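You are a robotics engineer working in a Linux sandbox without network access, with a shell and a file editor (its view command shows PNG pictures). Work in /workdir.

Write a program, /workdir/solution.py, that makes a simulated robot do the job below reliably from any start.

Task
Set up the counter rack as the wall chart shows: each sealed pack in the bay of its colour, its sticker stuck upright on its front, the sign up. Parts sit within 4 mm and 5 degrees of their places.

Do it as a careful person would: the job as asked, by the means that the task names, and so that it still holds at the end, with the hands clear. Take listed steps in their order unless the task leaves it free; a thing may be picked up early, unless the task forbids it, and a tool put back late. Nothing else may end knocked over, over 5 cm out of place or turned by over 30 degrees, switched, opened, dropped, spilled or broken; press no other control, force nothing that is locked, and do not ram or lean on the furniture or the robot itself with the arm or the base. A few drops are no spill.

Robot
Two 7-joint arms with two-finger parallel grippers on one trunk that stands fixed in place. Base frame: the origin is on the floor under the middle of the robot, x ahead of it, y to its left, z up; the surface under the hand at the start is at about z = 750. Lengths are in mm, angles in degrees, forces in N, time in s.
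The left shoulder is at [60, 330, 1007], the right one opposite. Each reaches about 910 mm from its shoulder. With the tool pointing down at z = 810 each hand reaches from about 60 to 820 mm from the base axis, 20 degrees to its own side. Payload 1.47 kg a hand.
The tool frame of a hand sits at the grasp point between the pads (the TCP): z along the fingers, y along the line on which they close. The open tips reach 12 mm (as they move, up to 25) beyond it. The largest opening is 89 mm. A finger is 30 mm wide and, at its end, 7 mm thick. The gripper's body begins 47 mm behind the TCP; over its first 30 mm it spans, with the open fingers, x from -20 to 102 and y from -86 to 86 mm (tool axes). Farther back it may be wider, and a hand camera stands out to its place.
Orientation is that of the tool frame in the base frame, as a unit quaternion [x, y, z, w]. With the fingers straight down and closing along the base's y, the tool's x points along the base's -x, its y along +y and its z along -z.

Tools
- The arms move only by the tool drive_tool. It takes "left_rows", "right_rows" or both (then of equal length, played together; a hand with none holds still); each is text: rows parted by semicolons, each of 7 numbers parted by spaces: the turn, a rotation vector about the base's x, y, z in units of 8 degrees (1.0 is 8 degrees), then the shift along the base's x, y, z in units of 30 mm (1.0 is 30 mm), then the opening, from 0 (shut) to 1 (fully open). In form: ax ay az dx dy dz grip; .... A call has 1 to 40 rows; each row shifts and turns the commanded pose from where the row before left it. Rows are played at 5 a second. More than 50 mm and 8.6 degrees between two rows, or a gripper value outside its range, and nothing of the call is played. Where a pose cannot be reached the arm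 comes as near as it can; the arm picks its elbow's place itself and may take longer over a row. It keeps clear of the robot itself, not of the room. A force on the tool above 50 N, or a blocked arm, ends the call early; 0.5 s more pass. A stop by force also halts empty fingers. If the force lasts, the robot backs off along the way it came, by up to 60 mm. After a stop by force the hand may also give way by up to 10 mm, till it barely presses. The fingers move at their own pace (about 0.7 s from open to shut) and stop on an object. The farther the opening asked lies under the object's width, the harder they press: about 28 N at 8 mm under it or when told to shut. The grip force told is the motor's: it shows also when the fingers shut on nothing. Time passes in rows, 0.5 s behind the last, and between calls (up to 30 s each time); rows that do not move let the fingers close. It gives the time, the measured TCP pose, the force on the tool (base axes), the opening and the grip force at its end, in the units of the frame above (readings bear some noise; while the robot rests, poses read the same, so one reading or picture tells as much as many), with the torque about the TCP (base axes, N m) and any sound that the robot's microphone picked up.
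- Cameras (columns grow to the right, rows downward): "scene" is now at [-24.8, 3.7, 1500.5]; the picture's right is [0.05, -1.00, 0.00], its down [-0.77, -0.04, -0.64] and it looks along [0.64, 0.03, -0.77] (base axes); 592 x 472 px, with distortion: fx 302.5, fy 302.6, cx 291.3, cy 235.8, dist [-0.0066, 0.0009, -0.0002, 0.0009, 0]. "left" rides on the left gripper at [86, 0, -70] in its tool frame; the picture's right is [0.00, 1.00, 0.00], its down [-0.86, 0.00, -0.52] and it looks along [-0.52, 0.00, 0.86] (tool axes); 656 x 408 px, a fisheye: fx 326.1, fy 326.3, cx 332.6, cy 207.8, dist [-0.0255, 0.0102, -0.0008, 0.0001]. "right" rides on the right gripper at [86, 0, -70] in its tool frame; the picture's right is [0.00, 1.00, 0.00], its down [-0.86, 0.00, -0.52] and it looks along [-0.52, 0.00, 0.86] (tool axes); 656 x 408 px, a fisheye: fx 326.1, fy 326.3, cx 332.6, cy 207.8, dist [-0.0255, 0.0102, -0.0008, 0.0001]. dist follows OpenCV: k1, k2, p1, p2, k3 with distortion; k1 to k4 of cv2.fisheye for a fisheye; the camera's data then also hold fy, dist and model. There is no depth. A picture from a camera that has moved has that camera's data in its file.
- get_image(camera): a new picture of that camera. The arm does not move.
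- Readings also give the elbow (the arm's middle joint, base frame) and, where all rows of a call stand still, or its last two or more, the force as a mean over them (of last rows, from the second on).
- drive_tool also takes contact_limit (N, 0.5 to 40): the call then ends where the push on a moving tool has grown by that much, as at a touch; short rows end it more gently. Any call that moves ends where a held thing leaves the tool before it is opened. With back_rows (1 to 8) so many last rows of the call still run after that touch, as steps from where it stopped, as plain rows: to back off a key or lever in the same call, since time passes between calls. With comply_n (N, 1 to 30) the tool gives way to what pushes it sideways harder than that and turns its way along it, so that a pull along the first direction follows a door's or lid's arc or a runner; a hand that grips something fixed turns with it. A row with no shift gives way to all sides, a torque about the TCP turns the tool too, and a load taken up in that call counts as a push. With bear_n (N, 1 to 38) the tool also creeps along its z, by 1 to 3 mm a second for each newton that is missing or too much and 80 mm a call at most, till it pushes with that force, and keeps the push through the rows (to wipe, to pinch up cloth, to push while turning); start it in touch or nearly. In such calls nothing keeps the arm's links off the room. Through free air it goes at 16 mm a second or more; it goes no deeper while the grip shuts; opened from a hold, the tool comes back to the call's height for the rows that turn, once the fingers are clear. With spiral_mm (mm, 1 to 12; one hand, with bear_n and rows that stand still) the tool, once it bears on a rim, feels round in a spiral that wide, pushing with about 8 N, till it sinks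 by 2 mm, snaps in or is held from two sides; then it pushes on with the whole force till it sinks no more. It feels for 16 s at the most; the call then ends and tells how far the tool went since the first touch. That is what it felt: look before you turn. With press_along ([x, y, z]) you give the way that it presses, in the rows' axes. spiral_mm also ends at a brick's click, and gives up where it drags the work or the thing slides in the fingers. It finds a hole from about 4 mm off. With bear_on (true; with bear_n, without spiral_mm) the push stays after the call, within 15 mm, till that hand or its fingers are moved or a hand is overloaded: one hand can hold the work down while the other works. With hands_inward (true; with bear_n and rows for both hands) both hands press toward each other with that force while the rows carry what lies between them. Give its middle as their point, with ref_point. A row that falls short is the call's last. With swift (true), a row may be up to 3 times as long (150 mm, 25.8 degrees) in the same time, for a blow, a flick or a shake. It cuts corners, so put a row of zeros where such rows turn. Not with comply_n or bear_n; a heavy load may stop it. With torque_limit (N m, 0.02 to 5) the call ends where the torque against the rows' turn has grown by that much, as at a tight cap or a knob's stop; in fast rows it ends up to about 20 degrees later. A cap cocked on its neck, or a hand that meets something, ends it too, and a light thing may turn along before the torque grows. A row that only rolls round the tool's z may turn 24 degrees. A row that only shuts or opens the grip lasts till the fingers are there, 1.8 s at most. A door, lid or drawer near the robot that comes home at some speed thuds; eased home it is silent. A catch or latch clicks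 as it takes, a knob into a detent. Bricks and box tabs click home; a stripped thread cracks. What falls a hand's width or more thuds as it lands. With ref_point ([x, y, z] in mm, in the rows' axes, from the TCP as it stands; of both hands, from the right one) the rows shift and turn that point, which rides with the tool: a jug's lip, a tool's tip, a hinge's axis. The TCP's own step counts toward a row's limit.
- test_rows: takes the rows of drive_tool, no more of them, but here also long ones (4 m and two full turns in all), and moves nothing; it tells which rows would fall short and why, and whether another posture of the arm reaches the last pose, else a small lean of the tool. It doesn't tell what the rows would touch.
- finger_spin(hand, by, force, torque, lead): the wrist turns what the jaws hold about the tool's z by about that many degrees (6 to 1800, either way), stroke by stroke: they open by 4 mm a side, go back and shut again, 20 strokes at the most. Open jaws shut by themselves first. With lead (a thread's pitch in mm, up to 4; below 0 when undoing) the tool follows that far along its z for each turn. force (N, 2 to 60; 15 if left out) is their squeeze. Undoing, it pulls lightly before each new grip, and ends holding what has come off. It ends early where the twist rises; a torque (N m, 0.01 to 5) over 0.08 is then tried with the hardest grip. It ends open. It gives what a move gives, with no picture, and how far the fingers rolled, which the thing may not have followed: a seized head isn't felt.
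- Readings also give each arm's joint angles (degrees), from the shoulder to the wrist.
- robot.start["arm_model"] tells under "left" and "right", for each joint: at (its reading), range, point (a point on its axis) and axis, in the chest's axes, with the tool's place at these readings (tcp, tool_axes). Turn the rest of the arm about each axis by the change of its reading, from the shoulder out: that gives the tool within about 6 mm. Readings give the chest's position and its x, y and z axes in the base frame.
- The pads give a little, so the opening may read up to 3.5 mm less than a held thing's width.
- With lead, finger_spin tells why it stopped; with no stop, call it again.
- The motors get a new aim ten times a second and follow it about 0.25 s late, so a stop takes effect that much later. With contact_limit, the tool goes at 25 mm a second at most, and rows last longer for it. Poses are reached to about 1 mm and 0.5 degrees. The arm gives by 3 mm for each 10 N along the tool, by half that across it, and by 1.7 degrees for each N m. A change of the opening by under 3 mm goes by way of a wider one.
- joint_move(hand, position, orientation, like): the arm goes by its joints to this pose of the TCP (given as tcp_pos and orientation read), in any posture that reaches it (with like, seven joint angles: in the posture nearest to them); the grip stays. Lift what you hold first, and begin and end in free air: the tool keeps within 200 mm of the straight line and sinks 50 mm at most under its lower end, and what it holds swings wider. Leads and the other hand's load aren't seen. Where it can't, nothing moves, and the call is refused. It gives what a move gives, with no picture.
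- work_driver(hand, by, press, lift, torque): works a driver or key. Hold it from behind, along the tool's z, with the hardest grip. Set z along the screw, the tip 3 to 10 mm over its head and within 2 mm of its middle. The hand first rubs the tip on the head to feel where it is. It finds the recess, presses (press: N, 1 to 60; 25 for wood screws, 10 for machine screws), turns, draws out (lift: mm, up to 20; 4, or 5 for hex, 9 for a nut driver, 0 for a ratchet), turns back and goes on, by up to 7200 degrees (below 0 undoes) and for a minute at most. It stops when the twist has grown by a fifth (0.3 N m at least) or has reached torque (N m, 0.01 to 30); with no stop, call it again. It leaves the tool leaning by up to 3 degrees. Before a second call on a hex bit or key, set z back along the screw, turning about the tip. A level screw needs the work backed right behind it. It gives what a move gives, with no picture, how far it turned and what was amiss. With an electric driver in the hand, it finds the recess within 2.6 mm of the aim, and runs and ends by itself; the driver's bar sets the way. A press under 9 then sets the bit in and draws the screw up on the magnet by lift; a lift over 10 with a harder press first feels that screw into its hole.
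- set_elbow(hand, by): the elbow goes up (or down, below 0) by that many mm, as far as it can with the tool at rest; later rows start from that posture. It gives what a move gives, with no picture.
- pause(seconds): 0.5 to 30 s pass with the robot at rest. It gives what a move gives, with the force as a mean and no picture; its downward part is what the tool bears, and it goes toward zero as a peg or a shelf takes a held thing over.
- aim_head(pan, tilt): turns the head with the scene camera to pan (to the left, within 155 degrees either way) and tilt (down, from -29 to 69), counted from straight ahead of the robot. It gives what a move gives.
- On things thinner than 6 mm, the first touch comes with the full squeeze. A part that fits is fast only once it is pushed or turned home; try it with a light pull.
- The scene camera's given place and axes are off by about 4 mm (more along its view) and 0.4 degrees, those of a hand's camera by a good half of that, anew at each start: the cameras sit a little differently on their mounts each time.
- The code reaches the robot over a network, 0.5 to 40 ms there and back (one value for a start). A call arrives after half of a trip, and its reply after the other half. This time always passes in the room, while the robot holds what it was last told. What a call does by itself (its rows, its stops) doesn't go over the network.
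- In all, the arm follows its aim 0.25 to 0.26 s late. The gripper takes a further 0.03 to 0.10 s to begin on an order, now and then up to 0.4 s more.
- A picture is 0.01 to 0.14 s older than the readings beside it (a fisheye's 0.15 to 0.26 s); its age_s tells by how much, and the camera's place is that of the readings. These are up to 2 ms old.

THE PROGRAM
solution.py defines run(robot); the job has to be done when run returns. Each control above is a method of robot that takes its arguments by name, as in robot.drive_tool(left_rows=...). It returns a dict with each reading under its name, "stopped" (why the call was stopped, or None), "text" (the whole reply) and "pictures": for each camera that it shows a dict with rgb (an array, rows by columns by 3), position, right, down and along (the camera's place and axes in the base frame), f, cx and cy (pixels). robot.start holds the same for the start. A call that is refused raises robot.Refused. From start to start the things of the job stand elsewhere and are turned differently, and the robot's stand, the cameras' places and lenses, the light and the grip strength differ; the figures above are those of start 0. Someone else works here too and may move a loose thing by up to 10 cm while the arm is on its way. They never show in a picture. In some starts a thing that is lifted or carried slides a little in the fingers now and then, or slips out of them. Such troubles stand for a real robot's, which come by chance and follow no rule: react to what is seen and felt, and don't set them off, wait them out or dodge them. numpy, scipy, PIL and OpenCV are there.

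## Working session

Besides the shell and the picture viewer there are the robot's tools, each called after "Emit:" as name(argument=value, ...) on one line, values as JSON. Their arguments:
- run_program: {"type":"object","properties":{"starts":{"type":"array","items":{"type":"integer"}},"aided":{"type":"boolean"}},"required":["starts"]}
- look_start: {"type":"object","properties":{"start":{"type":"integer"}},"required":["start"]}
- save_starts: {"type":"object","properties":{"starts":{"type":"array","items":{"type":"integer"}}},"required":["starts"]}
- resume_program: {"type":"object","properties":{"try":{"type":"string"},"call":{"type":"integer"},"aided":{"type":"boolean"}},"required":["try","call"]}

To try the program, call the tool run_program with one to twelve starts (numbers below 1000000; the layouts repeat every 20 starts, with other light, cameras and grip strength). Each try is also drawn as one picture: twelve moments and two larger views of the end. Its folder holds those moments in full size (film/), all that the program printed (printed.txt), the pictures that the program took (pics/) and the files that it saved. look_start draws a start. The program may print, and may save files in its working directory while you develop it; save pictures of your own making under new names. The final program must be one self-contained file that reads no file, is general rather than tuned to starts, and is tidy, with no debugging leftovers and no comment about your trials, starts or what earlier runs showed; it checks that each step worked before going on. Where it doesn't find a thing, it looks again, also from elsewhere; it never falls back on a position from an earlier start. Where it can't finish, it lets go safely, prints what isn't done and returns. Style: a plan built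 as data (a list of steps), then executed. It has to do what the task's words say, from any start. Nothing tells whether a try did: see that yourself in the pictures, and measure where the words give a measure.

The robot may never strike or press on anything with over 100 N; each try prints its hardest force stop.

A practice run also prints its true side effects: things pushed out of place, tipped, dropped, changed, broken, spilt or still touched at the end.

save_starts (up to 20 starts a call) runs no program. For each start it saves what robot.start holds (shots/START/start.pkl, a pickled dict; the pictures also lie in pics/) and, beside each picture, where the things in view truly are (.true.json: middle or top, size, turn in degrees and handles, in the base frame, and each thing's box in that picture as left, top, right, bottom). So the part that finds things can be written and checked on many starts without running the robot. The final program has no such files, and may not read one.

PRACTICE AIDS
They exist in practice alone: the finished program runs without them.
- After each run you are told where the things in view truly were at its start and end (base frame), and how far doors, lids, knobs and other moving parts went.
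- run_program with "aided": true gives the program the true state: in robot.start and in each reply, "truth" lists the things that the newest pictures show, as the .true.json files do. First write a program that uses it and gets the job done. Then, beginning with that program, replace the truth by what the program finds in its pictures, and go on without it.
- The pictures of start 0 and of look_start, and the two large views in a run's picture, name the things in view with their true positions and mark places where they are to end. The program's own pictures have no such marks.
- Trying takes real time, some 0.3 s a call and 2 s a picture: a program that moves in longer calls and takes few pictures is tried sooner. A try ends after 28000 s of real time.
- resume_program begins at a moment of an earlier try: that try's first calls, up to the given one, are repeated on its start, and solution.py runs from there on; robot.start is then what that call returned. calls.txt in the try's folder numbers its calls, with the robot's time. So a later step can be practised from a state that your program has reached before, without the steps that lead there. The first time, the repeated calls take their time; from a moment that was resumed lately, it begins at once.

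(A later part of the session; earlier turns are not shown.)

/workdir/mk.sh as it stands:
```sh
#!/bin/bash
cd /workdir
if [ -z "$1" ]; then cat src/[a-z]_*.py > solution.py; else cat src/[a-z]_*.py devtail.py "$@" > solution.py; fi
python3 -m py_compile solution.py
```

Emit:
run_program(starts=[171,1,14,17], aided=true)

```text
start 171: the program ran to its end; ended at 627 s after 365 calls; force stops 0; side effects: none; picture: runs/051_start171/film.png
truly, at the start (base frame, mm): counter rack middle [510.0, 74.0, 796.0], turned -97.0 degrees; sealed tart pack middle [473.0, 373.0, 763.0], turned -177.0 degrees; tart sticker middle [485.0, -228.0, 805.0], turned -84.0 degrees; sealed pillow biscuit pack middle [369.0, 237.0, 763.0], turned -173.0 degrees; pillow biscuit sticker middle [496.0, -328.0, 805.0], turned -84.0 degrees; sealed berry biscuit pack middle [379.0, 417.0, 763.0], turned 178.0 degrees; berry biscuit sticker middle [479.0, -178.0, 805.0], turned -84.0 degrees; sealed matcha biscuit pack middle [548.0, 353.0, 763.0], turned 178.0 degrees; matcha biscuit sticker middle [490.0, -278.0, 805.0], turned -84.0 degrees; sign post middle [341.0, 71.0, 757.0], turned -142.0 degrees; sign post middle [395.0, 67.0, 757.0], turned -138.0 degrees; shop sign middle [358.0, -174.0, 776.0], turned -81.0 degrees; sticker stand middle [488.0, -253.0, 780.0], turned -84.0 degrees; mix label middle [635.0, -180.0, 750.0], turned -78.0 degrees; backing paper middle [635.0, -180.0, 750.0], turned -78.0 degrees; tongs middle [650.0, 25.0, 765.0], turned -84.0 degrees
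truly, at the end (base frame, mm): counter rack middle [510.0, 74.0, 796.0], turned -97.0 degrees; sealed tart pack middle [522.0, 192.0, 824.0], turned -97.0 degrees; tart sticker middle [511.0, 194.0, 832.0], turned -97.0 degrees; sealed pillow biscuit pack middle [512.0, 115.0, 824.0], turned -97.0 degrees; pillow biscuit sticker middle [501.0, 117.0, 831.0], turned -97.0 degrees; sealed berry biscuit pack middle [502.0, 34.0, 824.0], turned -97.0 degrees; berry biscuit sticker middle [490.0, 35.0, 831.0], turned -97.0 degrees; sealed matcha biscuit pack middle [492.0, -45.0, 824.0], turned -97.0 degrees; matcha biscuit sticker middle [481.0, -43.0, 832.0], turned -97.0 degrees; sign post middle [570.0, 187.0, 847.0], turned -97.0 degrees; sign post middle [540.0, -51.0, 847.0], turned 83.0 degrees; shop sign middle [555.0, 69.0, 940.0], turned -97.0 degrees; blue marker pen middle [647.0, -688.0, 822.0], turned -57.0 degrees; mesh pen holder middle [620.0, -716.0, 796.0], turned -86.0 degrees

start 1: the program ran to its end; ended at 643 s after 373 calls; force stops 0; side effects: none; picture: runs/051_start1/film.png
truly, at the start (base frame, mm): counter rack middle [515.0, 51.0, 796.0], turned -87.0 degrees; sealed tart pack middle [461.0, 412.0, 763.0], turned -175.0 degrees; tart sticker middle [477.0, -229.0, 805.0], turned -82.0 degrees; sealed pillow biscuit pack middle [357.0, 243.0, 763.0], turned -175.0 degrees; pillow biscuit sticker middle [491.0, -328.0, 805.0], turned -82.0 degrees; sealed berry biscuit pack middle [364.0, 408.0, 763.0], turned 20.0 degrees; berry biscuit sticker middle [470.0, -179.0, 805.0], turned -82.0 degrees; sealed matcha biscuit pack middle [548.0, 329.0, 763.0], turned 177.0 degrees; matcha biscuit sticker middle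 [484.0, -278.0, 805.0], turned -82.0 degrees; sign post middle [369.0, 18.0, 757.0], turned -132.0 degrees; sign post middle [409.0, 81.0, 757.0], turned -135.0 degrees; shop sign middle [374.0, -226.0, 776.0], turned -85.0 degrees; sticker stand middle [481.0, -253.0, 780.0], turned -82.0 degrees; mix label middle [635.0, -180.0, 750.0], turned -78.0 degrees; backing paper middle [635.0, -180.0, 750.0], turned -78.0 degrees; tart label middle [685.0, -165.0, 750.0], turned -98.0 degrees
truly, at the end (base frame, mm): counter rack middle [516.0, 51.0, 796.0], turned -87.0 degrees; sealed tart pack middle [505.0, 172.0, 824.0], turned -87.0 degrees; tart sticker middle [493.0, 173.0, 831.0], turned -87.0 degrees; sealed pillow biscuit pack middle [510.0, 91.0, 824.0], turned -87.0 degrees; pillow biscuit sticker middle [499.0, 91.0, 832.0], turned -87.0 degrees; sealed berry biscuit pack middle [514.0, 12.0, 824.0], turned -87.0 degrees; berry biscuit sticker middle [502.0, 13.0, 830.0], turned -87.0 degrees; sealed matcha biscuit pack middle [519.0, -68.0, 824.0], turned -87.0 degrees; matcha biscuit sticker middle [508.0, -68.0, 832.0], turned -87.0 degrees; sign post middle [554.0, 174.0, 847.0], turned -87.0 degrees; sign post middle [568.0, -66.0, 847.0], turned 93.0 degrees; shop sign middle [560.0, 54.0, 940.0], turned -86.0 degrees; blue marker pen middle [647.0, -688.0, 822.0], turned -57.0 degrees; mesh pen holder middle [620.0, -716.0, 796.0], turned -86.0 degrees

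start 14: the program ran to its end; ended at 656 s after 367 calls; force stops 0; side effects: none; picture: runs/051_start14/film.png
truly, at the start (base frame, mm): counter rack middle [527.0, -38.0, 796.0], turned -93.0 degrees; sealed tart pack middle [457.0, 295.0, 763.0], turned -179.0 degrees; tart sticker middle [561.0, -314.0, 805.0], turned -100.0 degrees; sealed pillow biscuit pack middle [386.0, 138.0, 763.0], turned -175.0 degrees; pillow biscuit sticker middle [543.0, -413.0, 805.0], turned -100.0 degrees; sealed berry biscuit pack middle [358.0, 306.0, 763.0], turned 19.0 degrees; berry biscuit sticker middle [570.0, -265.0, 805.0], turned -100.0 degrees; sealed matcha biscuit pack middle [544.0, 258.0, 763.0], turned -179.0 degrees; matcha biscuit sticker middle [552.0, -363.0, 805.0], turned -100.0 degrees; sign post middle [343.0, -26.0, 757.0], turned -128.0 degrees; sign post middle [428.0, -34.0, 757.0], turned -125.0 degrees; shop sign middle [378.0, -326.0, 776.0], turned 107.0 degrees; sticker stand middle [557.0, -339.0, 780.0], turned -100.0 degrees
truly, at the end (base frame, mm): counter rack middle [527.0, -38.0, 796.0], turned -93.0 degrees; sealed tart pack middle [530.0, 83.0, 824.0], turned -93.0 degrees; tart sticker middle [519.0, 84.0, 831.0], turned -93.0 degrees; sealed pillow biscuit pack middle [526.0, 3.0, 824.0], turned -93.0 degrees; pillow biscuit sticker middle [514.0, 3.0, 830.0], turned -93.0 degrees; sealed berry biscuit pack middle [521.0, -77.0, 824.0], turned -93.0 degrees; berry biscuit sticker middle [510.0, -77.0, 830.0], turned -93.0 degrees; sealed matcha biscuit pack middle [517.0, -156.0, 824.0], turned -93.0 degrees; matcha biscuit sticker middle [506.0, -156.0, 831.0], turned -93.0 degrees; sign post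 middle [578.0, 79.0, 847.0], turned -93.0 degrees; sign post middle [566.0, -161.0, 847.0], turned 87.0 degrees; shop sign middle [572.0, -40.0, 940.0], turned 87.0 degrees; sticker stand middle [557.0, -339.0, 780.0], turned -100.0 degrees

start 17: the program ran to its end; ended at 671 s after 385 calls; force stops 0; side effects: none; picture: runs/051_start17/film.png
truly, at the start (base frame, mm): counter rack middle [522.0, -2.0, 796.0], turned -85.0 degrees; sealed tart pack middle [435.0, 340.0, 763.0], turned -175.0 degrees; tart sticker middle [501.0, -267.0, 805.0], turned -106.0 degrees; sealed pillow biscuit pack middle [379.0, 200.0, 763.0], turned 155.0 degrees; pillow biscuit sticker middle [474.0, -363.0, 805.0], turned -106.0 degrees; sealed berry biscuit pack middle [353.0, 356.0, 763.0], turned -176.0 degrees; berry biscuit sticker middle [515.0, -219.0, 805.0], turned -106.0 degrees; sealed matcha biscuit pack middle [543.0, 280.0, 763.0], turned -180.0 degrees; matcha biscuit sticker middle [487.0, -315.0, 805.0], turned -106.0 degrees; sign post middle [359.0, 19.0, 757.0], turned -131.0 degrees; sign post middle [421.0, -39.0, 757.0], turned -113.0 degrees; shop sign middle [388.0, -279.0, 776.0], turned -93.0 degrees; sticker stand middle [494.0, -291.0, 780.0], turned -106.0 degrees; weighing bowl middle [670.0, 320.0, 784.0], turned -90.0 degrees; mix label middle [635.0, -230.0, 750.0], turned -78.0 degrees; tart label middle [685.0, -215.0, 750.0], turned -98.0 degrees
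truly, at the end (base frame, mm): counter rack middle [523.0, -2.0, 796.0], turned -85.0 degrees; sealed tart pack middle [509.0, 118.0, 824.0], turned -85.0 degrees; tart sticker middle [499.0, 115.0, 832.0], turned -85.0 degrees; sealed pillow biscuit pack middle [516.0, 39.0, 824.0], turned -85.0 degrees; pillow biscuit sticker middle [505.0, 38.0, 832.0], turned -85.0 degrees; sealed berry biscuit pack middle [522.0, -39.0, 824.0], turned -85.0 degrees; berry biscuit sticker middle [511.0, -40.0, 831.0], turned -85.0 degrees; sealed matcha biscuit pack middle [528.0, -119.0, 824.0], turned -85.0 degrees; matcha biscuit sticker middle [518.0, -119.0, 833.0], turned -85.0 degrees; sign post middle [558.0, 122.0, 847.0], turned -85.0 degrees; sign post middle [577.0, -117.0, 847.0], turned 95.0 degrees; shop sign middle [567.0, 3.0, 940.0], turned -85.0 degrees; blue marker pen middle [647.0, -738.0, 822.0], turned -57.0 degrees; sticker stand middle [494.0, -291.0, 780.0], turned -106.0 degrees
```

```bash
cd /workdir; for d in runs/051_*; do echo "== $d"; grep "CRASH\|REFUSED\|^E >>.*: \|watcher/go/swing\|E plan ('post\|E plan ('sign" $d/log.txt | cut -c1-150; done
```

```text
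== runs/051_start1
E plan ('post', 'left', 'lean 45', 25)
  #274 joint r install/watcher/go/swing [ 399  118 1186] F [0.0, 0.9, 0.2] w 89.0  [  45   -4   15   97  -23   61 -134]
E plan ('post', 'right', 'lean 45', 25)
  #317 joint l install/watcher/go/swing [ 408  -30 1188] F [-0.2, -0.2, 0.1] w 89.0  [  44  -15    9  108  -22   61 -134]
E plan ('sign', 'right', 'lean 45', 29)
== runs/051_start14
E plan ('post', 'left', 'lean 45', 25)
  #266 joint r install/watcher/go/swing [ 420   42 1187] F [0.5, 0.6, -0.8] w 89.1  [  40  -12   12  106  -21   60 -135]
E plan ('post', 'right', 'lean 45', 29)
  #311 joint l install/watcher/go/swing [ 412 -106 1187] F [-0.8, 0.4, -0.2] w 88.3  [  49   -4    9   98  -23   60 -134]
E plan ('sign', 'right', 'lean 45', 29)
== runs/051_start17
E plan ('post', 'left', 'lean 45', 29)
  #284 joint r install/watcher/go/swing [ 405   63 1188] F [0.0, 0.7, 1.1] w 88.7  [  43  -12   11  106  -19   58 -141]
E plan ('post', 'right', 'lean 45', 25)
  #328 joint l install/watcher/go/swing [ 416  -84 1186] F [-0.4, -0.4, 0.0] w 88.9  [  48   -5   10   98  -26   64 -127]
E plan ('sign', 'right', 'lean 45', 29)
  #361 joint l install/watcher/go/swing [ 406   38 1135] F [0.0, -0.9, -0.2] w 88.9  [  42  -27    5  127  -22   52 -136]
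== runs/051_start171
E plan ('post', 'left', 'lean 45', 37)
  #274 joint_move REFUSED it found no way there; nothing moved
  #275 joint r install/watcher/go/swing [ 408  102 1188] F [0.2, 0.1, -0.6] w 88.9  [  44   -7   12  101  -17   56 -146]
E plan ('post', 'right', 'lean 35', 25)
E plan ('sign', 'right', 'lean 45', 25)
```

```bash
cd /workdir && ./mk.sh && cp solution.py tmp/solution_052.py && rm -rf tmp/src_052 && cp -r src tmp/src_052
```

```text
(no output)
```

Emit:
run_program(starts=[172,173,174,175,176,177,178,179,180,181,191,198])

```text
start 172: the program ran to its end; ended at 630 s after 370 calls; force stops 0; side effects: none; picture: runs/052_start172/film.png
truly, at the start (base frame, mm): counter rack middle [688.0, -26.0, 796.0], turned -90.0 degrees; sealed tart pack middle [596.0, 268.0, 763.0], turned -179.0 degrees; tart sticker middle [695.0, -314.0, 805.0], turned -83.0 degrees; sealed pillow biscuit pack middle [543.0, 131.0, 763.0], turned 112.0 degrees; pillow biscuit sticker middle [707.0, -413.0, 805.0], turned -83.0 degrees; sealed berry biscuit pack middle [516.0, 297.0, 763.0], turned 175.0 degrees; berry biscuit sticker middle [690.0, -264.0, 805.0], turned -83.0 degrees; sealed matcha biscuit pack middle [692.0, 232.0, 763.0], turned -176.0 degrees; matcha biscuit sticker middle [701.0, -364.0, 805.0], turned -83.0 degrees; sign post middle [520.0, -40.0, 757.0], turned -135.0 degrees; sign post middle [580.0, -44.0, 757.0], turned -121.0 degrees; shop sign middle [535.0, -274.0, 776.0], turned -109.0 degrees; sticker stand middle [698.0, -339.0, 780.0], turned -83.0 degrees
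truly, at the end (base frame, mm): counter rack middle [688.0, -26.0, 796.0], turned -90.0 degrees; sealed tart pack middle [684.0, 94.0, 824.0], turned -90.0 degrees; tart sticker middle [673.0, 93.0, 831.0], turned -90.0 degrees; sealed pillow biscuit pack middle [684.0, 14.0, 824.0], turned -90.0 degrees; pillow biscuit sticker middle [673.0, 15.0, 831.0], turned -90.0 degrees; sealed berry biscuit pack middle [684.0, -65.0, 824.0], turned -90.0 degrees; berry biscuit sticker middle [673.0, -67.0, 831.0], turned -90.0 degrees; sealed matcha biscuit pack middle [684.0, -147.0, 824.0], turned -90.0 degrees; matcha biscuit sticker middle [673.0, -147.0, 831.0], turned -90.0 degrees; sign post middle [733.0, 94.0, 847.0], turned 90.0 degrees; sign post middle [733.0, -146.0, 847.0], turned 90.0 degrees; shop sign middle [733.0, -25.0, 940.0], turned -90.0 degrees; batch card middle [270.0, 778.0, 871.0], turned -4.0 degrees

start 173: the program ran to its end; ended at 648 s after 369 calls; force stops 0; side effects: none; picture: runs/052_start173/film.png
truly, at the start (base frame, mm): counter rack middle [571.0, -8.0, 796.0], turned -86.0 degrees; sealed tart pack middle [515.0, 270.0, 763.0], turned -179.0 degrees; tart sticker middle [564.0, -317.0, 805.0], turned -92.0 degrees; sealed pillow biscuit pack middle [414.0, 161.0, 763.0], turned 172.0 degrees; pillow biscuit sticker middle [560.0, -417.0, 805.0], turned -92.0 degrees; sealed berry biscuit pack middle [406.0, 313.0, 763.0], turned 174.0 degrees; berry biscuit sticker middle [565.0, -267.0, 805.0], turned -92.0 degrees; sealed matcha biscuit pack middle [600.0, 242.0, 763.0], turned -178.0 degrees; matcha biscuit sticker middle [562.0, -367.0, 805.0], turned -92.0 degrees; sign post middle [400.0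, -87.0, 757.0], turned -129.0 degrees; sign post middle [466.0, -63.0, 757.0], turned -123.0 degrees; shop sign middle [466.0, -331.0, 776.0], turned -89.0 degrees; sticker stand middle [563.0, -342.0, 780.0], turned -92.0 degrees; weighing bowl middle [720.0, 270.0, 784.0], turned -90.0 degrees; mix label middle [685.0, -280.0, 750.0], turned -78.0 degrees; tongs middle [700.0, -75.0, 765.0], turned -84.0 degrees
truly, at the end (base frame, mm): counter rack middle [571.0, -8.0, 796.0], turned -86.0 degrees; sealed tart pack middle [558.0, 112.0, 824.0], turned -86.0 degrees; tart sticker middle [548.0, 114.0, 832.0], turned -86.0 degrees; sealed pillow biscuit pack middle [565.0, 32.0, 824.0], turned -86.0 degrees; pillow biscuit sticker middle [553.0, 31.0, 831.0], turned -85.0 degrees; sealed berry biscuit pack middle [571.0, -49.0, 824.0], turned -86.0 degrees; berry biscuit sticker middle [560.0, -50.0, 831.0], turned -85.0 degrees; sealed matcha biscuit pack middle [577.0, -128.0, 824.0], turned -86.0 degrees; matcha biscuit sticker middle [565.0, -128.0, 831.0], turned -86.0 degrees; sign post middle [607.0, 115.0, 847.0], turned -86.0 degrees; sign post middle [625.0, -124.0, 847.0], turned 95.0 degrees; shop sign middle [616.0, -4.0, 940.0], turned -85.0 degrees; sticker stand middle [563.0, -342.0, 780.0], turned -92.0 degrees

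start 174: the program ran to its end; ended at 725 s after 397 calls; force stops 0; side effects: none; picture: runs/052_start174/film.png
truly, at the start (base frame, mm): counter rack middle [527.0, -38.0, 796.0], turned -93.0 degrees; sealed tart pack middle [457.0, 295.0, 763.0], turned -179.0 degrees; tart sticker middle [561.0, -314.0, 805.0], turned -100.0 degrees; sealed pillow biscuit pack middle [386.0, 138.0, 763.0], turned -175.0 degrees; pillow biscuit sticker middle [543.0, -413.0, 805.0], turned -100.0 degrees; sealed berry biscuit pack middle [358.0, 306.0, 763.0], turned 19.0 degrees; berry biscuit sticker middle [570.0, -265.0, 805.0], turned -100.0 degrees; sealed matcha biscuit pack middle [544.0, 258.0, 763.0], turned -179.0 degrees; matcha biscuit sticker middle [552.0, -363.0, 805.0], turned -100.0 degrees; sign post middle [343.0, -26.0, 757.0], turned -128.0 degrees; sign post middle [428.0, -34.0, 757.0], turned -125.0 degrees; shop sign middle [378.0, -326.0, 776.0], turned 107.0 degrees; weighing bowl middle [670.0, 270.0, 784.0], turned -90.0 degrees; tongs middle [650.0, -74.0, 765.0], turned -84.0 degrees; sticker stand middle [557.0, -339.0, 780.0], turned -100.0 degrees
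truly, at the end (base frame, mm): counter rack middle [527.0, -38.0, 796.0], turned -93.0 degrees; sealed tart pack middle [530.0, 82.0, 824.0], turned -93.0 degrees; tart sticker middle [518.0, 82.0, 830.0], turned -93.0 degrees; sealed pillow biscuit pack middle [526.0, 4.0, 824.0], turned -93.0 degrees; pillow biscuit sticker middle [514.0, 4.0, 831.0], turned -93.0 degrees; sealed berry biscuit pack middle [521.0, -78.0, 824.0], turned -93.0 degrees; berry biscuit sticker middle [510.0, -78.0, 830.0], turned -93.0 degrees; sealed matcha biscuit pack middle [517.0, -158.0, 824.0], turned -93.0 degrees; matcha biscuit sticker middle [505.0, -157.0, 831.0], turned -93.0 degrees; sign post middle [579.0, 79.0, 847.0], turned -93.0 degrees; sign post middle [566.0, -161.0, 847.0], turned 87.0 degrees; shop sign middle [572.0, -41.0, 940.0], turned 87.0 degrees; sticker stand middle [557.0, -339.0, 780.0], turned -100.0 degrees
seat the first pack: the fingers didn't get round the berry pack

start 175: the program ran to its end; ended at 637 s after 358 calls; force stops 0; side effects: none; picture: runs/052_start175/film.png
truly, at the start (base frame, mm): counter rack middle [668.0, -33.0, 796.0], turned -88.0 degrees; sealed tart pack middle [604.0, 270.0, 763.0], turned -178.0 degrees; tart sticker middle [706.0, -297.0, 805.0], turned -99.0 degrees; sealed pillow biscuit pack middle [521.0, 153.0, 763.0], turned 73.0 degrees; pillow biscuit sticker middle [691.0, -396.0, 805.0], turned -99.0 degrees; sealed berry biscuit pack middle [513.0, 323.0, 763.0], turned 176.0 degrees; berry biscuit sticker middle [714.0, -248.0, 805.0], turned -99.0 degrees; sealed matcha biscuit pack middle [692.0, 216.0, 763.0], turned -180.0 degrees; matcha biscuit sticker middle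 [699.0, -346.0, 805.0], turned -99.0 degrees; sign post middle [486.0, -88.0, 757.0], turned -122.0 degrees; sign post middle [547.0, -80.0, 757.0], turned -120.0 degrees; shop sign middle [608.0, -356.0, 776.0], turned -99.0 degrees; sticker stand middle [702.0, -322.0, 780.0], turned -99.0 degrees; mix label middle [785.0, -280.0, 750.0], turned -78.0 degrees; tart label middle [835.0, -265.0, 750.0], turned -98.0 degrees; tongs middle [800.0, -75.0, 765.0], turned -84.0 degrees
truly, at the end (base frame, mm): counter rack middle [668.0, -33.0, 796.0], turned -88.0 degrees; sealed tart pack middle [660.0, 85.0, 824.0], turned -88.0 degrees; tart sticker middle [649.0, 85.0, 831.0], turned -88.0 degrees; sealed pillow biscuit pack middle [663.0, 5.0, 824.0], turned -88.0 degrees; pillow biscuit sticker middle [651.0, 4.0, 831.0], turned -88.0 degrees; sealed berry biscuit pack middle [666.0, -73.0, 824.0], turned -88.0 degrees; berry biscuit sticker middle [655.0, -74.0, 831.0], turned -87.0 degrees; sealed matcha biscuit pack middle [669.0, -154.0, 824.0], turned -88.0 degrees; matcha biscuit sticker middle [658.0, -154.0, 831.0], turned -88.0 degrees; sign post middle [709.0, 89.0, 847.0], turned -88.0 degrees; sign post middle [718.0, -151.0, 847.0], turned 92.0 degrees; shop sign middle [713.0, -31.0, 940.0], turned -88.0 degrees

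start 176: the program ran to its end; ended at 615 s after 359 calls; force stops 0; side effects: none; picture: runs/052_start176/film.png
truly, at the start (base frame, mm): counter rack middle [601.0, -17.0, 796.0], turned -92.0 degrees; sealed tart pack middle [555.0, 243.0, 763.0], turned 168.0 degrees; tart sticker middle [578.0, -341.0, 805.0], turned -73.0 degrees; sealed pillow biscuit pack middle [463.0, 126.0, 763.0], turned -170.0 degrees; pillow biscuit sticker middle [608.0, -436.0, 805.0], turned -73.0 degrees; sealed berry biscuit pack middle [458.0, 309.0, 763.0], turned -170.0 degrees; berry biscuit sticker middle [563.0, -293.0, 805.0], turned -73.0 degrees; sealed matcha biscuit pack middle [649.0, 279.0, 763.0], turned -180.0 degrees; matcha biscuit sticker middle [593.0, -388.0, 805.0], turned -73.0 degrees; sign post middle [448.0, -36.0, 757.0], turned -120.0 degrees; sign post middle [506.0, -45.0, 757.0], turned -123.0 degrees; shop sign middle [447.0, -271.0, 776.0], turned -85.0 degrees; sticker stand middle [586.0, -364.0, 780.0], turned -73.0 degrees; mix label middle [735.0, -280.0, 750.0], turned -78.0 degrees; tongs middle [750.0, -75.0, 765.0], turned -84.0 degrees; weighing bowl middle [770.0, 270.0, 784.0], turned -90.0 degrees
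truly, at the end (base frame, mm): counter rack middle [602.0, -17.0, 796.0], turned -92.0 degrees; sealed tart pack middle [602.0, 103.0, 824.0], turned -92.0 degrees; tart sticker middle [591.0, 103.0, 830.0], turned -92.0 degrees; sealed pillow biscuit pack middle [599.0, 23.0, 824.0], turned -92.0 degrees; pillow biscuit sticker middle [589.0, 24.0, 831.0], turned -92.0 degrees; sealed berry biscuit pack middle [596.0, -57.0, 824.0], turned -92.0 degrees; berry biscuit sticker middle [585.0, -56.0, 831.0], turned -92.0 degrees; sealed matcha biscuit pack middle [593.0, -137.0, 824.0], turned -92.0 degrees; matcha biscuit sticker middle [583.0, -135.0, 832.0], turned -92.0 degrees; sign post middle [651.0, 102.0, 847.0], turned -92.0 degrees; sign post middle [642.0, -138.0, 847.0], turned 88.0 degrees; shop sign middle [646.0, -18.0, 940.0], turned -92.0 degrees; sticker stand middle [585.0, -365.0, 780.0], turned -72.0 degrees

start 177: the program ran to its end; ended at 711 s after 397 calls; force stops 0; side effects: none; picture: runs/052_start177/film.png
truly, at the start (base frame, mm): counter rack middle [522.0, -1.0, 796.0], turned -85.0 degrees; sealed tart pack middle [435.0, 340.0, 763.0], turned -174.0 degrees; tart sticker middle [501.0, -267.0, 805.0], turned -106.0 degrees; sealed pillow biscuit pack middle [379.0, 200.0, 763.0], turned 155.0 degrees; pillow biscuit sticker middle [474.0, -363.0, 805.0], turned -106.0 degrees; sealed berry biscuit pack middle [353.0, 356.0, 763.0], turned -175.0 degrees; berry biscuit sticker middle [515.0, -219.0, 805.0], turned -106.0 degrees; sealed matcha biscuit pack middle [543.0, 280.0, 763.0], turned -180.0 degrees; matcha biscuit sticker middle [487.0, -315.0, 805.0], turned -106.0 degrees; sign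 post middle [359.0, 19.0, 757.0], turned -131.0 degrees; sign post middle [421.0, -38.0, 757.0], turned -113.0 degrees; shop sign middle [388.0, -279.0, 776.0], turned -93.0 degrees; sticker stand middle [494.0, -291.0, 780.0], turned -106.0 degrees; weighing bowl middle [670.0, 320.0, 784.0], turned -90.0 degrees; tongs middle [650.0, -24.0, 765.0], turned -84.0 degrees
truly, at the end (base frame, mm): counter rack middle [523.0, -1.0, 796.0], turned -85.0 degrees; sealed tart pack middle [509.0, 117.0, 824.0], turned -85.0 degrees; tart sticker middle [498.0, 116.0, 831.0], turned -85.0 degrees; sealed pillow biscuit pack middle [516.0, 39.0, 824.0], turned -85.0 degrees; pillow biscuit sticker middle [504.0, 38.0, 830.0], turned -85.0 degrees; sealed berry biscuit pack middle [522.0, -40.0, 824.0], turned -85.0 degrees; berry biscuit sticker middle [511.0, -41.0, 832.0], turned -86.0 degrees; sealed matcha biscuit pack middle [529.0, -123.0, 824.0], turned -85.0 degrees; matcha biscuit sticker middle [518.0, -123.0, 832.0], turned -85.0 degrees; sign post middle [558.0, 122.0, 847.0], turned -85.0 degrees; sign post middle [577.0, -118.0, 847.0], turned 95.0 degrees; shop sign middle [567.0, 2.0, 940.0], turned -85.0 degrees; blue marker pen middle [647.0, -738.0, 822.0], turned -57.0 degrees; sticker stand middle [494.0, -291.0, 780.0], turned -106.0 degrees
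stand the right post: the right hand didn't arrive (stopped in row 8 (right hand): the held thing left the tool; the commanded pose is now the measured one)

start 178: the program ran to its end; ended at 711 s after 390 calls; force stops 0; side effects: none; picture: runs/052_start178/film.png
truly, at the start (base frame, mm): counter rack middle [677.0, 69.0, 796.0], turned -90.0 degrees; sealed tart pack middle [609.0, 400.0, 763.0], turned -12.0 degrees; tart sticker middle [697.0, -196.0, 805.0], turned -97.0 degrees; sealed pillow biscuit pack middle [518.0, 258.0, 763.0], turned 173.0 degrees; pillow biscuit sticker middle [685.0, -296.0, 805.0], turned -97.0 degrees; sealed berry biscuit pack middle [505.0, 399.0, 763.0], turned 170.0 degrees; berry biscuit sticker middle [704.0, -147.0, 805.0], turned -97.0 degrees; sealed matcha biscuit pack middle [698.0, 353.0, 763.0], turned 178.0 degrees; matcha biscuit sticker middle [691.0, -246.0, 805.0], turned -97.0 degrees; sign post middle [496.0, 72.0, 757.0], turned -116.0 degrees; sign post middle [547.0, 60.0, 757.0], turned -125.0 degrees; shop sign middle [543.0, -177.0, 776.0], turned -73.0 degrees
truly, at the end (base frame, mm): counter rack middle [675.0, 70.0, 796.0], turned -89.0 degrees; sealed tart pack middle [669.0, 190.0, 824.0], turned -89.0 degrees; tart sticker middle [658.0, 192.0, 832.0], turned -89.0 degrees; sealed pillow biscuit pack middle [671.0, 107.0, 824.0], turned -89.0 degrees; pillow biscuit sticker middle [659.0, 107.0, 831.0], turned -89.0 degrees; sealed berry biscuit pack middle [672.0, 32.0, 824.0], turned -89.0 degrees; berry biscuit sticker middle [661.0, 31.0, 831.0], turned -89.0 degrees; sealed matcha biscuit pack middle [674.0, -50.0, 824.0], turned -89.0 degrees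; matcha biscuit sticker middle [663.0, -51.0, 832.0], turned -89.0 degrees; sign post middle [718.0, 191.0, 847.0], turned -89.0 degrees; sign post middle [723.0, -49.0, 847.0], turned -89.0 degrees; shop sign middle [721.0, 71.0, 940.0], turned -89.0 degrees; batch card middle [270.0, 878.0, 871.0], turned -4.0 degrees
truly, parts that move: kitchen scale tare button slides from 0 (shut) to 2 (open) mm: -0 at the start, -0 to -0 on the way, -0 at the end
seat the third pack: the tart pack has slid too far in the fingers

start 179: the program ran to its end; ended at 628 s after 355 calls; force stops 0; side effects: none; picture: runs/052_start179/film.png
truly, at the start (base frame, mm): counter rack middle [578.0, -3.0, 796.0], turned -90.0 degrees; sealed tart pack middle [512.0, 293.0, 763.0], turned -178.0 degrees; tart sticker middle [590.0, -305.0, 805.0], turned -102.0 degrees; sealed pillow biscuit pack middle [435.0, 158.0, 763.0], turned 138.0 degrees; pillow biscuit sticker middle [568.0, -403.0, 805.0], turned -102.0 degrees; sealed berry biscuit pack middle [422.0, 314.0, 763.0], turned 175.0 degrees; berry biscuit sticker middle [601.0, -256.0, 805.0], turned -102.0 degrees; sealed matcha biscuit pack middle [593.0, 249.0, 763.0], turned 171.0 degrees; matcha biscuit sticker middle [579.0, -354.0, 805.0], turned -102.0 degrees; sign post middle [414.0, -16.0, 757.0], turned -117.0 degrees; sign post middle [462.0, -27.0, 757.0], turned -121.0 degrees; shop sign middle [439.0, -272.0, 776.0], turned -75.0 degrees; sticker stand middle [584.0, -330.0, 780.0], turned -102.0 degrees; tongs middle [700.0, -75.0, 765.0], turned -84.0 degrees; weighing bowl middle [720.0, 270.0, 784.0], turned -90.0 degrees; mix label middle [685.0, -280.0, 750.0], turned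 -78.0 degrees
truly, at the end (base frame, mm): counter rack middle [578.0, -3.0, 796.0], turned -90.0 degrees; sealed tart pack middle [575.0, 118.0, 824.0], turned -90.0 degrees; tart sticker middle [565.0, 118.0, 832.0], turned -90.0 degrees; sealed pillow biscuit pack middle [575.0, 37.0, 824.0], turned -90.0 degrees; pillow biscuit sticker middle [563.0, 36.0, 831.0], turned -90.0 degrees; sealed berry biscuit pack middle [574.0, -42.0, 824.0], turned -90.0 degrees; berry biscuit sticker middle [563.0, -42.0, 831.0], turned -91.0 degrees; sealed matcha biscuit pack middle [574.0, -121.0, 824.0], turned -90.0 degrees; matcha biscuit sticker middle [563.0, -122.0, 831.0], turned -90.0 degrees; sign post middle [624.0, 117.0, 847.0], turned -90.0 degrees; sign post middle [623.0, -123.0, 847.0], turned 90.0 degrees; shop sign middle [624.0, -3.0, 940.0], turned -90.0 degrees

start 180: the program ran to its end; ended at 710 s after 404 calls; force stops 0; side effects: none; picture: runs/052_start180/film.png
truly, at the start (base frame, mm): counter rack middle [601.0, 83.0, 796.0], turned -91.0 degrees; sealed tart pack middle [560.0, 411.0, 763.0], turned -176.0 degrees; tart sticker middle [621.0, -212.0, 805.0], turned -85.0 degrees; sealed pillow biscuit pack middle [482.0, 229.0, 763.0], turned -173.0 degrees; pillow biscuit sticker middle [629.0, -312.0, 805.0], turned -85.0 degrees; sealed berry biscuit pack middle [459.0, 392.0, 763.0], turned 175.0 degrees; berry biscuit sticker middle [617.0, -162.0, 805.0], turned -85.0 degrees; sealed matcha biscuit pack middle [644.0, 352.0, 763.0], turned 177.0 degrees; matcha biscuit sticker middle [625.0, -262.0, 805.0], turned -85.0 degrees; sign post middle [445.0, 56.0, 757.0], turned -131.0 degrees; sign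 post middle [497.0, 17.0, 757.0], turned -143.0 degrees; shop sign middle [507.0, -229.0, 776.0], turned -94.0 degrees; sticker stand middle [623.0, -237.0, 780.0], turned -85.0 degrees
truly, at the end (base frame, mm): counter rack middle [602.0, 83.0, 796.0], turned -91.0 degrees; sealed tart pack middle [601.0, 201.0, 824.0], turned -91.0 degrees; tart sticker middle [590.0, 201.0, 831.0], turned -91.0 degrees; sealed pillow biscuit pack middle [599.0, 122.0, 824.0], turned -91.0 degrees; pillow biscuit sticker middle [588.0, 123.0, 831.0], turned -92.0 degrees; sealed berry biscuit pack middle [597.0, 44.0, 824.0], turned -91.0 degrees; berry biscuit sticker middle [586.0, 44.0, 831.0], turned -91.0 degrees; sealed matcha biscuit pack middle [595.0, -36.0, 824.0], turned -91.0 degrees; matcha biscuit sticker middle [583.0, -36.0, 830.0], turned -91.0 degrees; sign post middle [649.0, 202.0, 847.0], turned -91.0 degrees; sign post middle [644.0, -38.0, 847.0], turned 89.0 degrees; shop sign middle [647.0, 82.0, 940.0], turned -91.0 degrees
seat the third pack: the fingers didn't get round the tart pack
The berry sticker sits 9 mm and 0 degrees off its place.

start 181: the program ran to its end; ended at 737 s after 428 calls; force stops 0; side effects: none; picture: runs/052_start181/film.png
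truly, at the start (base frame, mm): counter rack middle [515.0, 51.0, 796.0], turned -87.0 degrees; sealed tart pack middle [461.0, 412.0, 763.0], turned -175.0 degrees; tart sticker middle [477.0, -229.0, 805.0], turned -82.0 degrees; sealed pillow biscuit pack middle [357.0, 243.0, 763.0], turned -175.0 degrees; pillow biscuit sticker middle [491.0, -328.0, 805.0], turned -82.0 degrees; sealed berry biscuit pack middle [364.0, 408.0, 763.0], turned 20.0 degrees; berry biscuit sticker middle [470.0, -179.0, 805.0], turned -82.0 degrees; sealed matcha biscuit pack middle [548.0, 329.0, 763.0], turned 177.0 degrees; matcha biscuit sticker middle [484.0, -278.0, 805.0], turned -82.0 degrees; sign post middle [369.0, 18.0, 757.0], turned -132.0 degrees; sign post middle [409.0, 81.0, 757.0], turned -135.0 degrees; shop sign middle [374.0, -226.0, 776.0], turned -85.0 degrees; sticker stand middle [481.0, -253.0, 780.0], turned -82.0 degrees; weighing bowl middle [670.0, 370.0, 784.0], turned -90.0 degrees; tongs middle [650.0, 25.0, 765.0], turned -84.0 degrees
truly, at the end (base frame, mm): counter rack middle [516.0, 51.0, 796.0], turned -87.0 degrees; sealed tart pack middle [505.0, 171.0, 824.0], turned -87.0 degrees; tart sticker middle [493.0, 172.0, 831.0], turned -87.0 degrees; sealed pillow biscuit pack middle [509.0, 91.0, 824.0], turned -87.0 degrees; pillow biscuit sticker middle [497.0, 90.0, 830.0], turned -86.0 degrees; sealed berry biscuit pack middle [514.0, 12.0, 824.0], turned -87.0 degrees; berry biscuit sticker middle [503.0, 11.0, 831.0], turned -87.0 degrees; sealed matcha biscuit pack middle [519.0, -67.0, 824.0], turned -87.0 degrees; matcha biscuit sticker middle [508.0, -69.0, 831.0], turned -87.0 degrees; sign post middle [553.0, 174.0, 847.0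], turned -87.0 degrees; sign post middle [567.0, -66.0, 847.0], turned 93.0 degrees; shop sign middle [561.0, 54.0, 940.0], turned -87.0 degrees; blue marker pen middle [647.0, -688.0, 822.0], turned -57.0 degrees; mesh pen holder middle [620.0, -716.0, 796.0], turned -86.0 degrees
truly, parts that move: kitchen scale tare button slides from 0 (shut) to 2 (open) mm: -0 at the start, -0 to -0 on the way, -0 at the end
seat the third pack: the left hand didn't arrive (stopped in row 8 (left hand): the held thing left the tool; the commanded pose is now the measured one)

start 191: the program ran to its end; ended at 713 s after 416 calls; force stops 0; side effects: none; picture: runs/052_start191/film.png
truly, at the start (base frame, mm): counter rack middle [510.0, 74.0, 796.0], turned -97.0 degrees; sealed tart pack middle [473.0, 373.0, 763.0], turned -177.0 degrees; tart sticker middle [485.0, -228.0, 805.0], turned -84.0 degrees; sealed pillow biscuit pack middle [369.0, 237.0, 763.0], turned -173.0 degrees; pillow biscuit sticker middle [496.0, -328.0, 805.0], turned -84.0 degrees; sealed berry biscuit pack middle [379.0, 417.0, 763.0], turned 178.0 degrees; berry biscuit sticker middle [479.0, -178.0, 805.0], turned -84.0 degrees; sealed matcha biscuit pack middle [548.0, 353.0, 763.0], turned 178.0 degrees; matcha biscuit sticker middle [490.0, -278.0, 805.0], turned -84.0 degrees; sign post middle [341.0, 71.0, 757.0], turned -142.0 degrees; sign post middle [395.0, 67.0, 757.0], turned -138.0 degrees; shop sign middle [358.0, -174.0, 776.0], turned -81.0 degrees; sticker stand middle [488.0, -253.0, 780.0], turned -84.0 degrees; mix label middle [635.0, -180.0, 750.0], turned -78.0 degrees; tart label middle [685.0, -165.0, 750.0], turned -98.0 degrees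; tongs middle [650.0, 25.0, 765.0], turned -84.0 degrees
truly, at the end (base frame, mm): counter rack middle [511.0, 74.0, 796.0], turned -97.0 degrees; sealed tart pack middle [522.0, 193.0, 824.0], turned -97.0 degrees; tart sticker middle [511.0, 196.0, 832.0], turned -97.0 degrees; sealed pillow biscuit pack middle [512.0, 112.0, 824.0], turned -97.0 degrees; pillow biscuit sticker middle [501.0, 115.0, 831.0], turned -97.0 degrees; sealed berry biscuit pack middle [502.0, 34.0, 824.0], turned -97.0 degrees; berry biscuit sticker middle [491.0, 37.0, 831.0], turned -97.0 degrees; sealed matcha biscuit pack middle [492.0, -44.0, 824.0], turned -97.0 degrees; matcha biscuit sticker middle [481.0, -42.0, 831.0], turned -97.0 degrees; sign post middle [570.0, 187.0, 847.0], turned -97.0 degrees; sign post middle [540.0, -51.0, 847.0], turned 83.0 degrees; shop sign middle [555.0, 68.0, 940.0], turned -97.0 degrees; blue marker pen middle [647.0, -688.0, 822.0], turned -57.0 degrees; mesh pen holder middle [620.0, -716.0, 796.0], turned -86.0 degrees
truly, parts that move: kitchen scale tare button slides from 0 (shut) to 2 (open) mm: -0 at the start, -0 to -0 on the way, -0 at the end
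seat the second pack: the fingers didn't get round the berry pack
The pillow sticker sits 15 mm and 0 degrees off its place.

start 198: the program ran to its end; ended at 682 s after 388 calls; force stops 0; side effects: none; picture: runs/052_start198/film.png
truly, at the start (base frame, mm): counter rack middle [677.0, 69.0, 796.0], turned -90.0 degrees; sealed tart pack middle [609.0, 400.0, 763.0], turned -12.0 degrees; tart sticker middle [697.0, -196.0, 805.0], turned -97.0 degrees; sealed pillow biscuit pack middle [518.0, 258.0, 763.0], turned 173.0 degrees; pillow biscuit sticker middle [685.0, -296.0, 805.0], turned -97.0 degrees; sealed berry biscuit pack middle [505.0, 399.0, 763.0], turned 170.0 degrees; berry biscuit sticker middle [704.0, -147.0, 805.0], turned -97.0 degrees; sealed matcha biscuit pack middle [698.0, 353.0, 763.0], turned 178.0 degrees; matcha biscuit sticker middle [691.0, -246.0, 805.0], turned -97.0 degrees; sign post middle [496.0, 72.0, 757.0], turned -116.0 degrees; sign post middle [547.0, 60.0, 757.0], turned -125.0 degrees; shop sign middle [543.0, -177.0, 776.0], turned -73.0 degrees; blue marker pen middle [797.0, -688.0, 822.0], turned -57.0 degrees; mesh pen holder middle [770.0, -716.0, 796.0], turned -86.0 degrees; blue marker cap middle [797.0, -704.0, 768.0], turned -57.0 degrees
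truly, at the end (base frame, mm): counter rack middle [678.0, 69.0, 796.0], turned -90.0 degrees; sealed tart pack middle [673.0, 189.0, 824.0], turned -90.0 degrees; tart sticker middle [661.0, 187.0, 829.0], turned -90.0 degrees; sealed pillow biscuit pack middle [674.0, 110.0, 824.0], turned -90.0 degrees; pillow biscuit sticker middle [662.0, 109.0, 830.0], turned -89.0 degrees; sealed berry biscuit pack middle [674.0, 29.0, 824.0], turned -90.0 degrees; berry biscuit sticker middle [663.0, 29.0, 830.0], turned -90.0 degrees; sealed matcha biscuit pack middle [675.0, -51.0, 824.0], turned -90.0 degrees; matcha biscuit sticker middle [664.0, -50.0, 831.0], turned -90.0 degrees; sign post middle [722.0, 190.0, 847.0], turned -90.0 degrees; sign post middle [723.0, -50.0, 847.0], turned -90.0 degrees; shop sign middle [723.0, 69.0, 940.0], turned -90.0 degrees
seat the second pack: the fingers didn't get round the pillow pack
```

```bash
cd /workdir; ls runs | tail -15; ls runs/052_start180; cat tmp/chk.py; wc -l src/*.py; diff solution.py tmp/solution_052.py && echo same
```

```text
051_start14
051_start17
051_start171
052_start172
052_start173
052_start174
052_start175
052_start176
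052_start177
052_start178
052_start179
052_start180
052_start181
052_start191
052_start198
calls.txt
film
film.png
pics
printed.txt
solution.py
# usage: rows "start | rack x y yaw | pack x y z yaw sticker x y z yaw (x4) | post x y z | post x y z | sign x y z yaw"
import sys,numpy as np
def R(a): a=np.radians(a); return np.array([[np.cos(a),-np.sin(a),0],[np.sin(a),np.cos(a),0],[0,0,1]])
c,s=np.cos(np.radians(60)),np.sin(np.radians(60)); B=np.array([[1,0,0],[0,c,-s],[0,s,c]])
for line in open(sys.argv[1]):
    if not line.strip(): continue
    f=[np.array(p.split(),float) for p in line.split('|')]
    o=np.array([*f[1][:2],750]); yaw=f[1][2]; loc=lambda p:R(yaw).T@(p[:3]-o)
    pk=[];st=[];an=[]
    for m,g in zip((-120,-40,40,120),f[2:6]):
        seat=np.array([0,21.2,91.3])+B@(m,-27.8,13)
        pk.append(np.linalg.norm(loc(g[:3])-seat)); st.append(np.linalg.norm(loc(g[4:7])-loc(g[:3])-B@(0,0,13.2))); an.append(2*abs(g[7]-g[3]))
    po=[min(np.linalg.norm(loc(g)-(x,45,97)) for x in(-120,120)) for g in f[6:8]]
    print(int(f[0][0]),'packs',np.round(pk,1),'stickers',np.round(st,1),'turn',max(an),'posts',np.round(po,1),'sign %.1f'%np.linalg.norm(loc(f[8])-(0,45,190)),(f[8][3]-yaw+90)%180-90)
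  270 src/a_base.py
  142 src/b_hand.py
  359 src/c_things.py
  163 src/d_control.py
  218 src/e_cell.py
  310 src/f_parts.py
  153 src/g_stickers.py
   65 src/z_run.py
 1680 total
same
```

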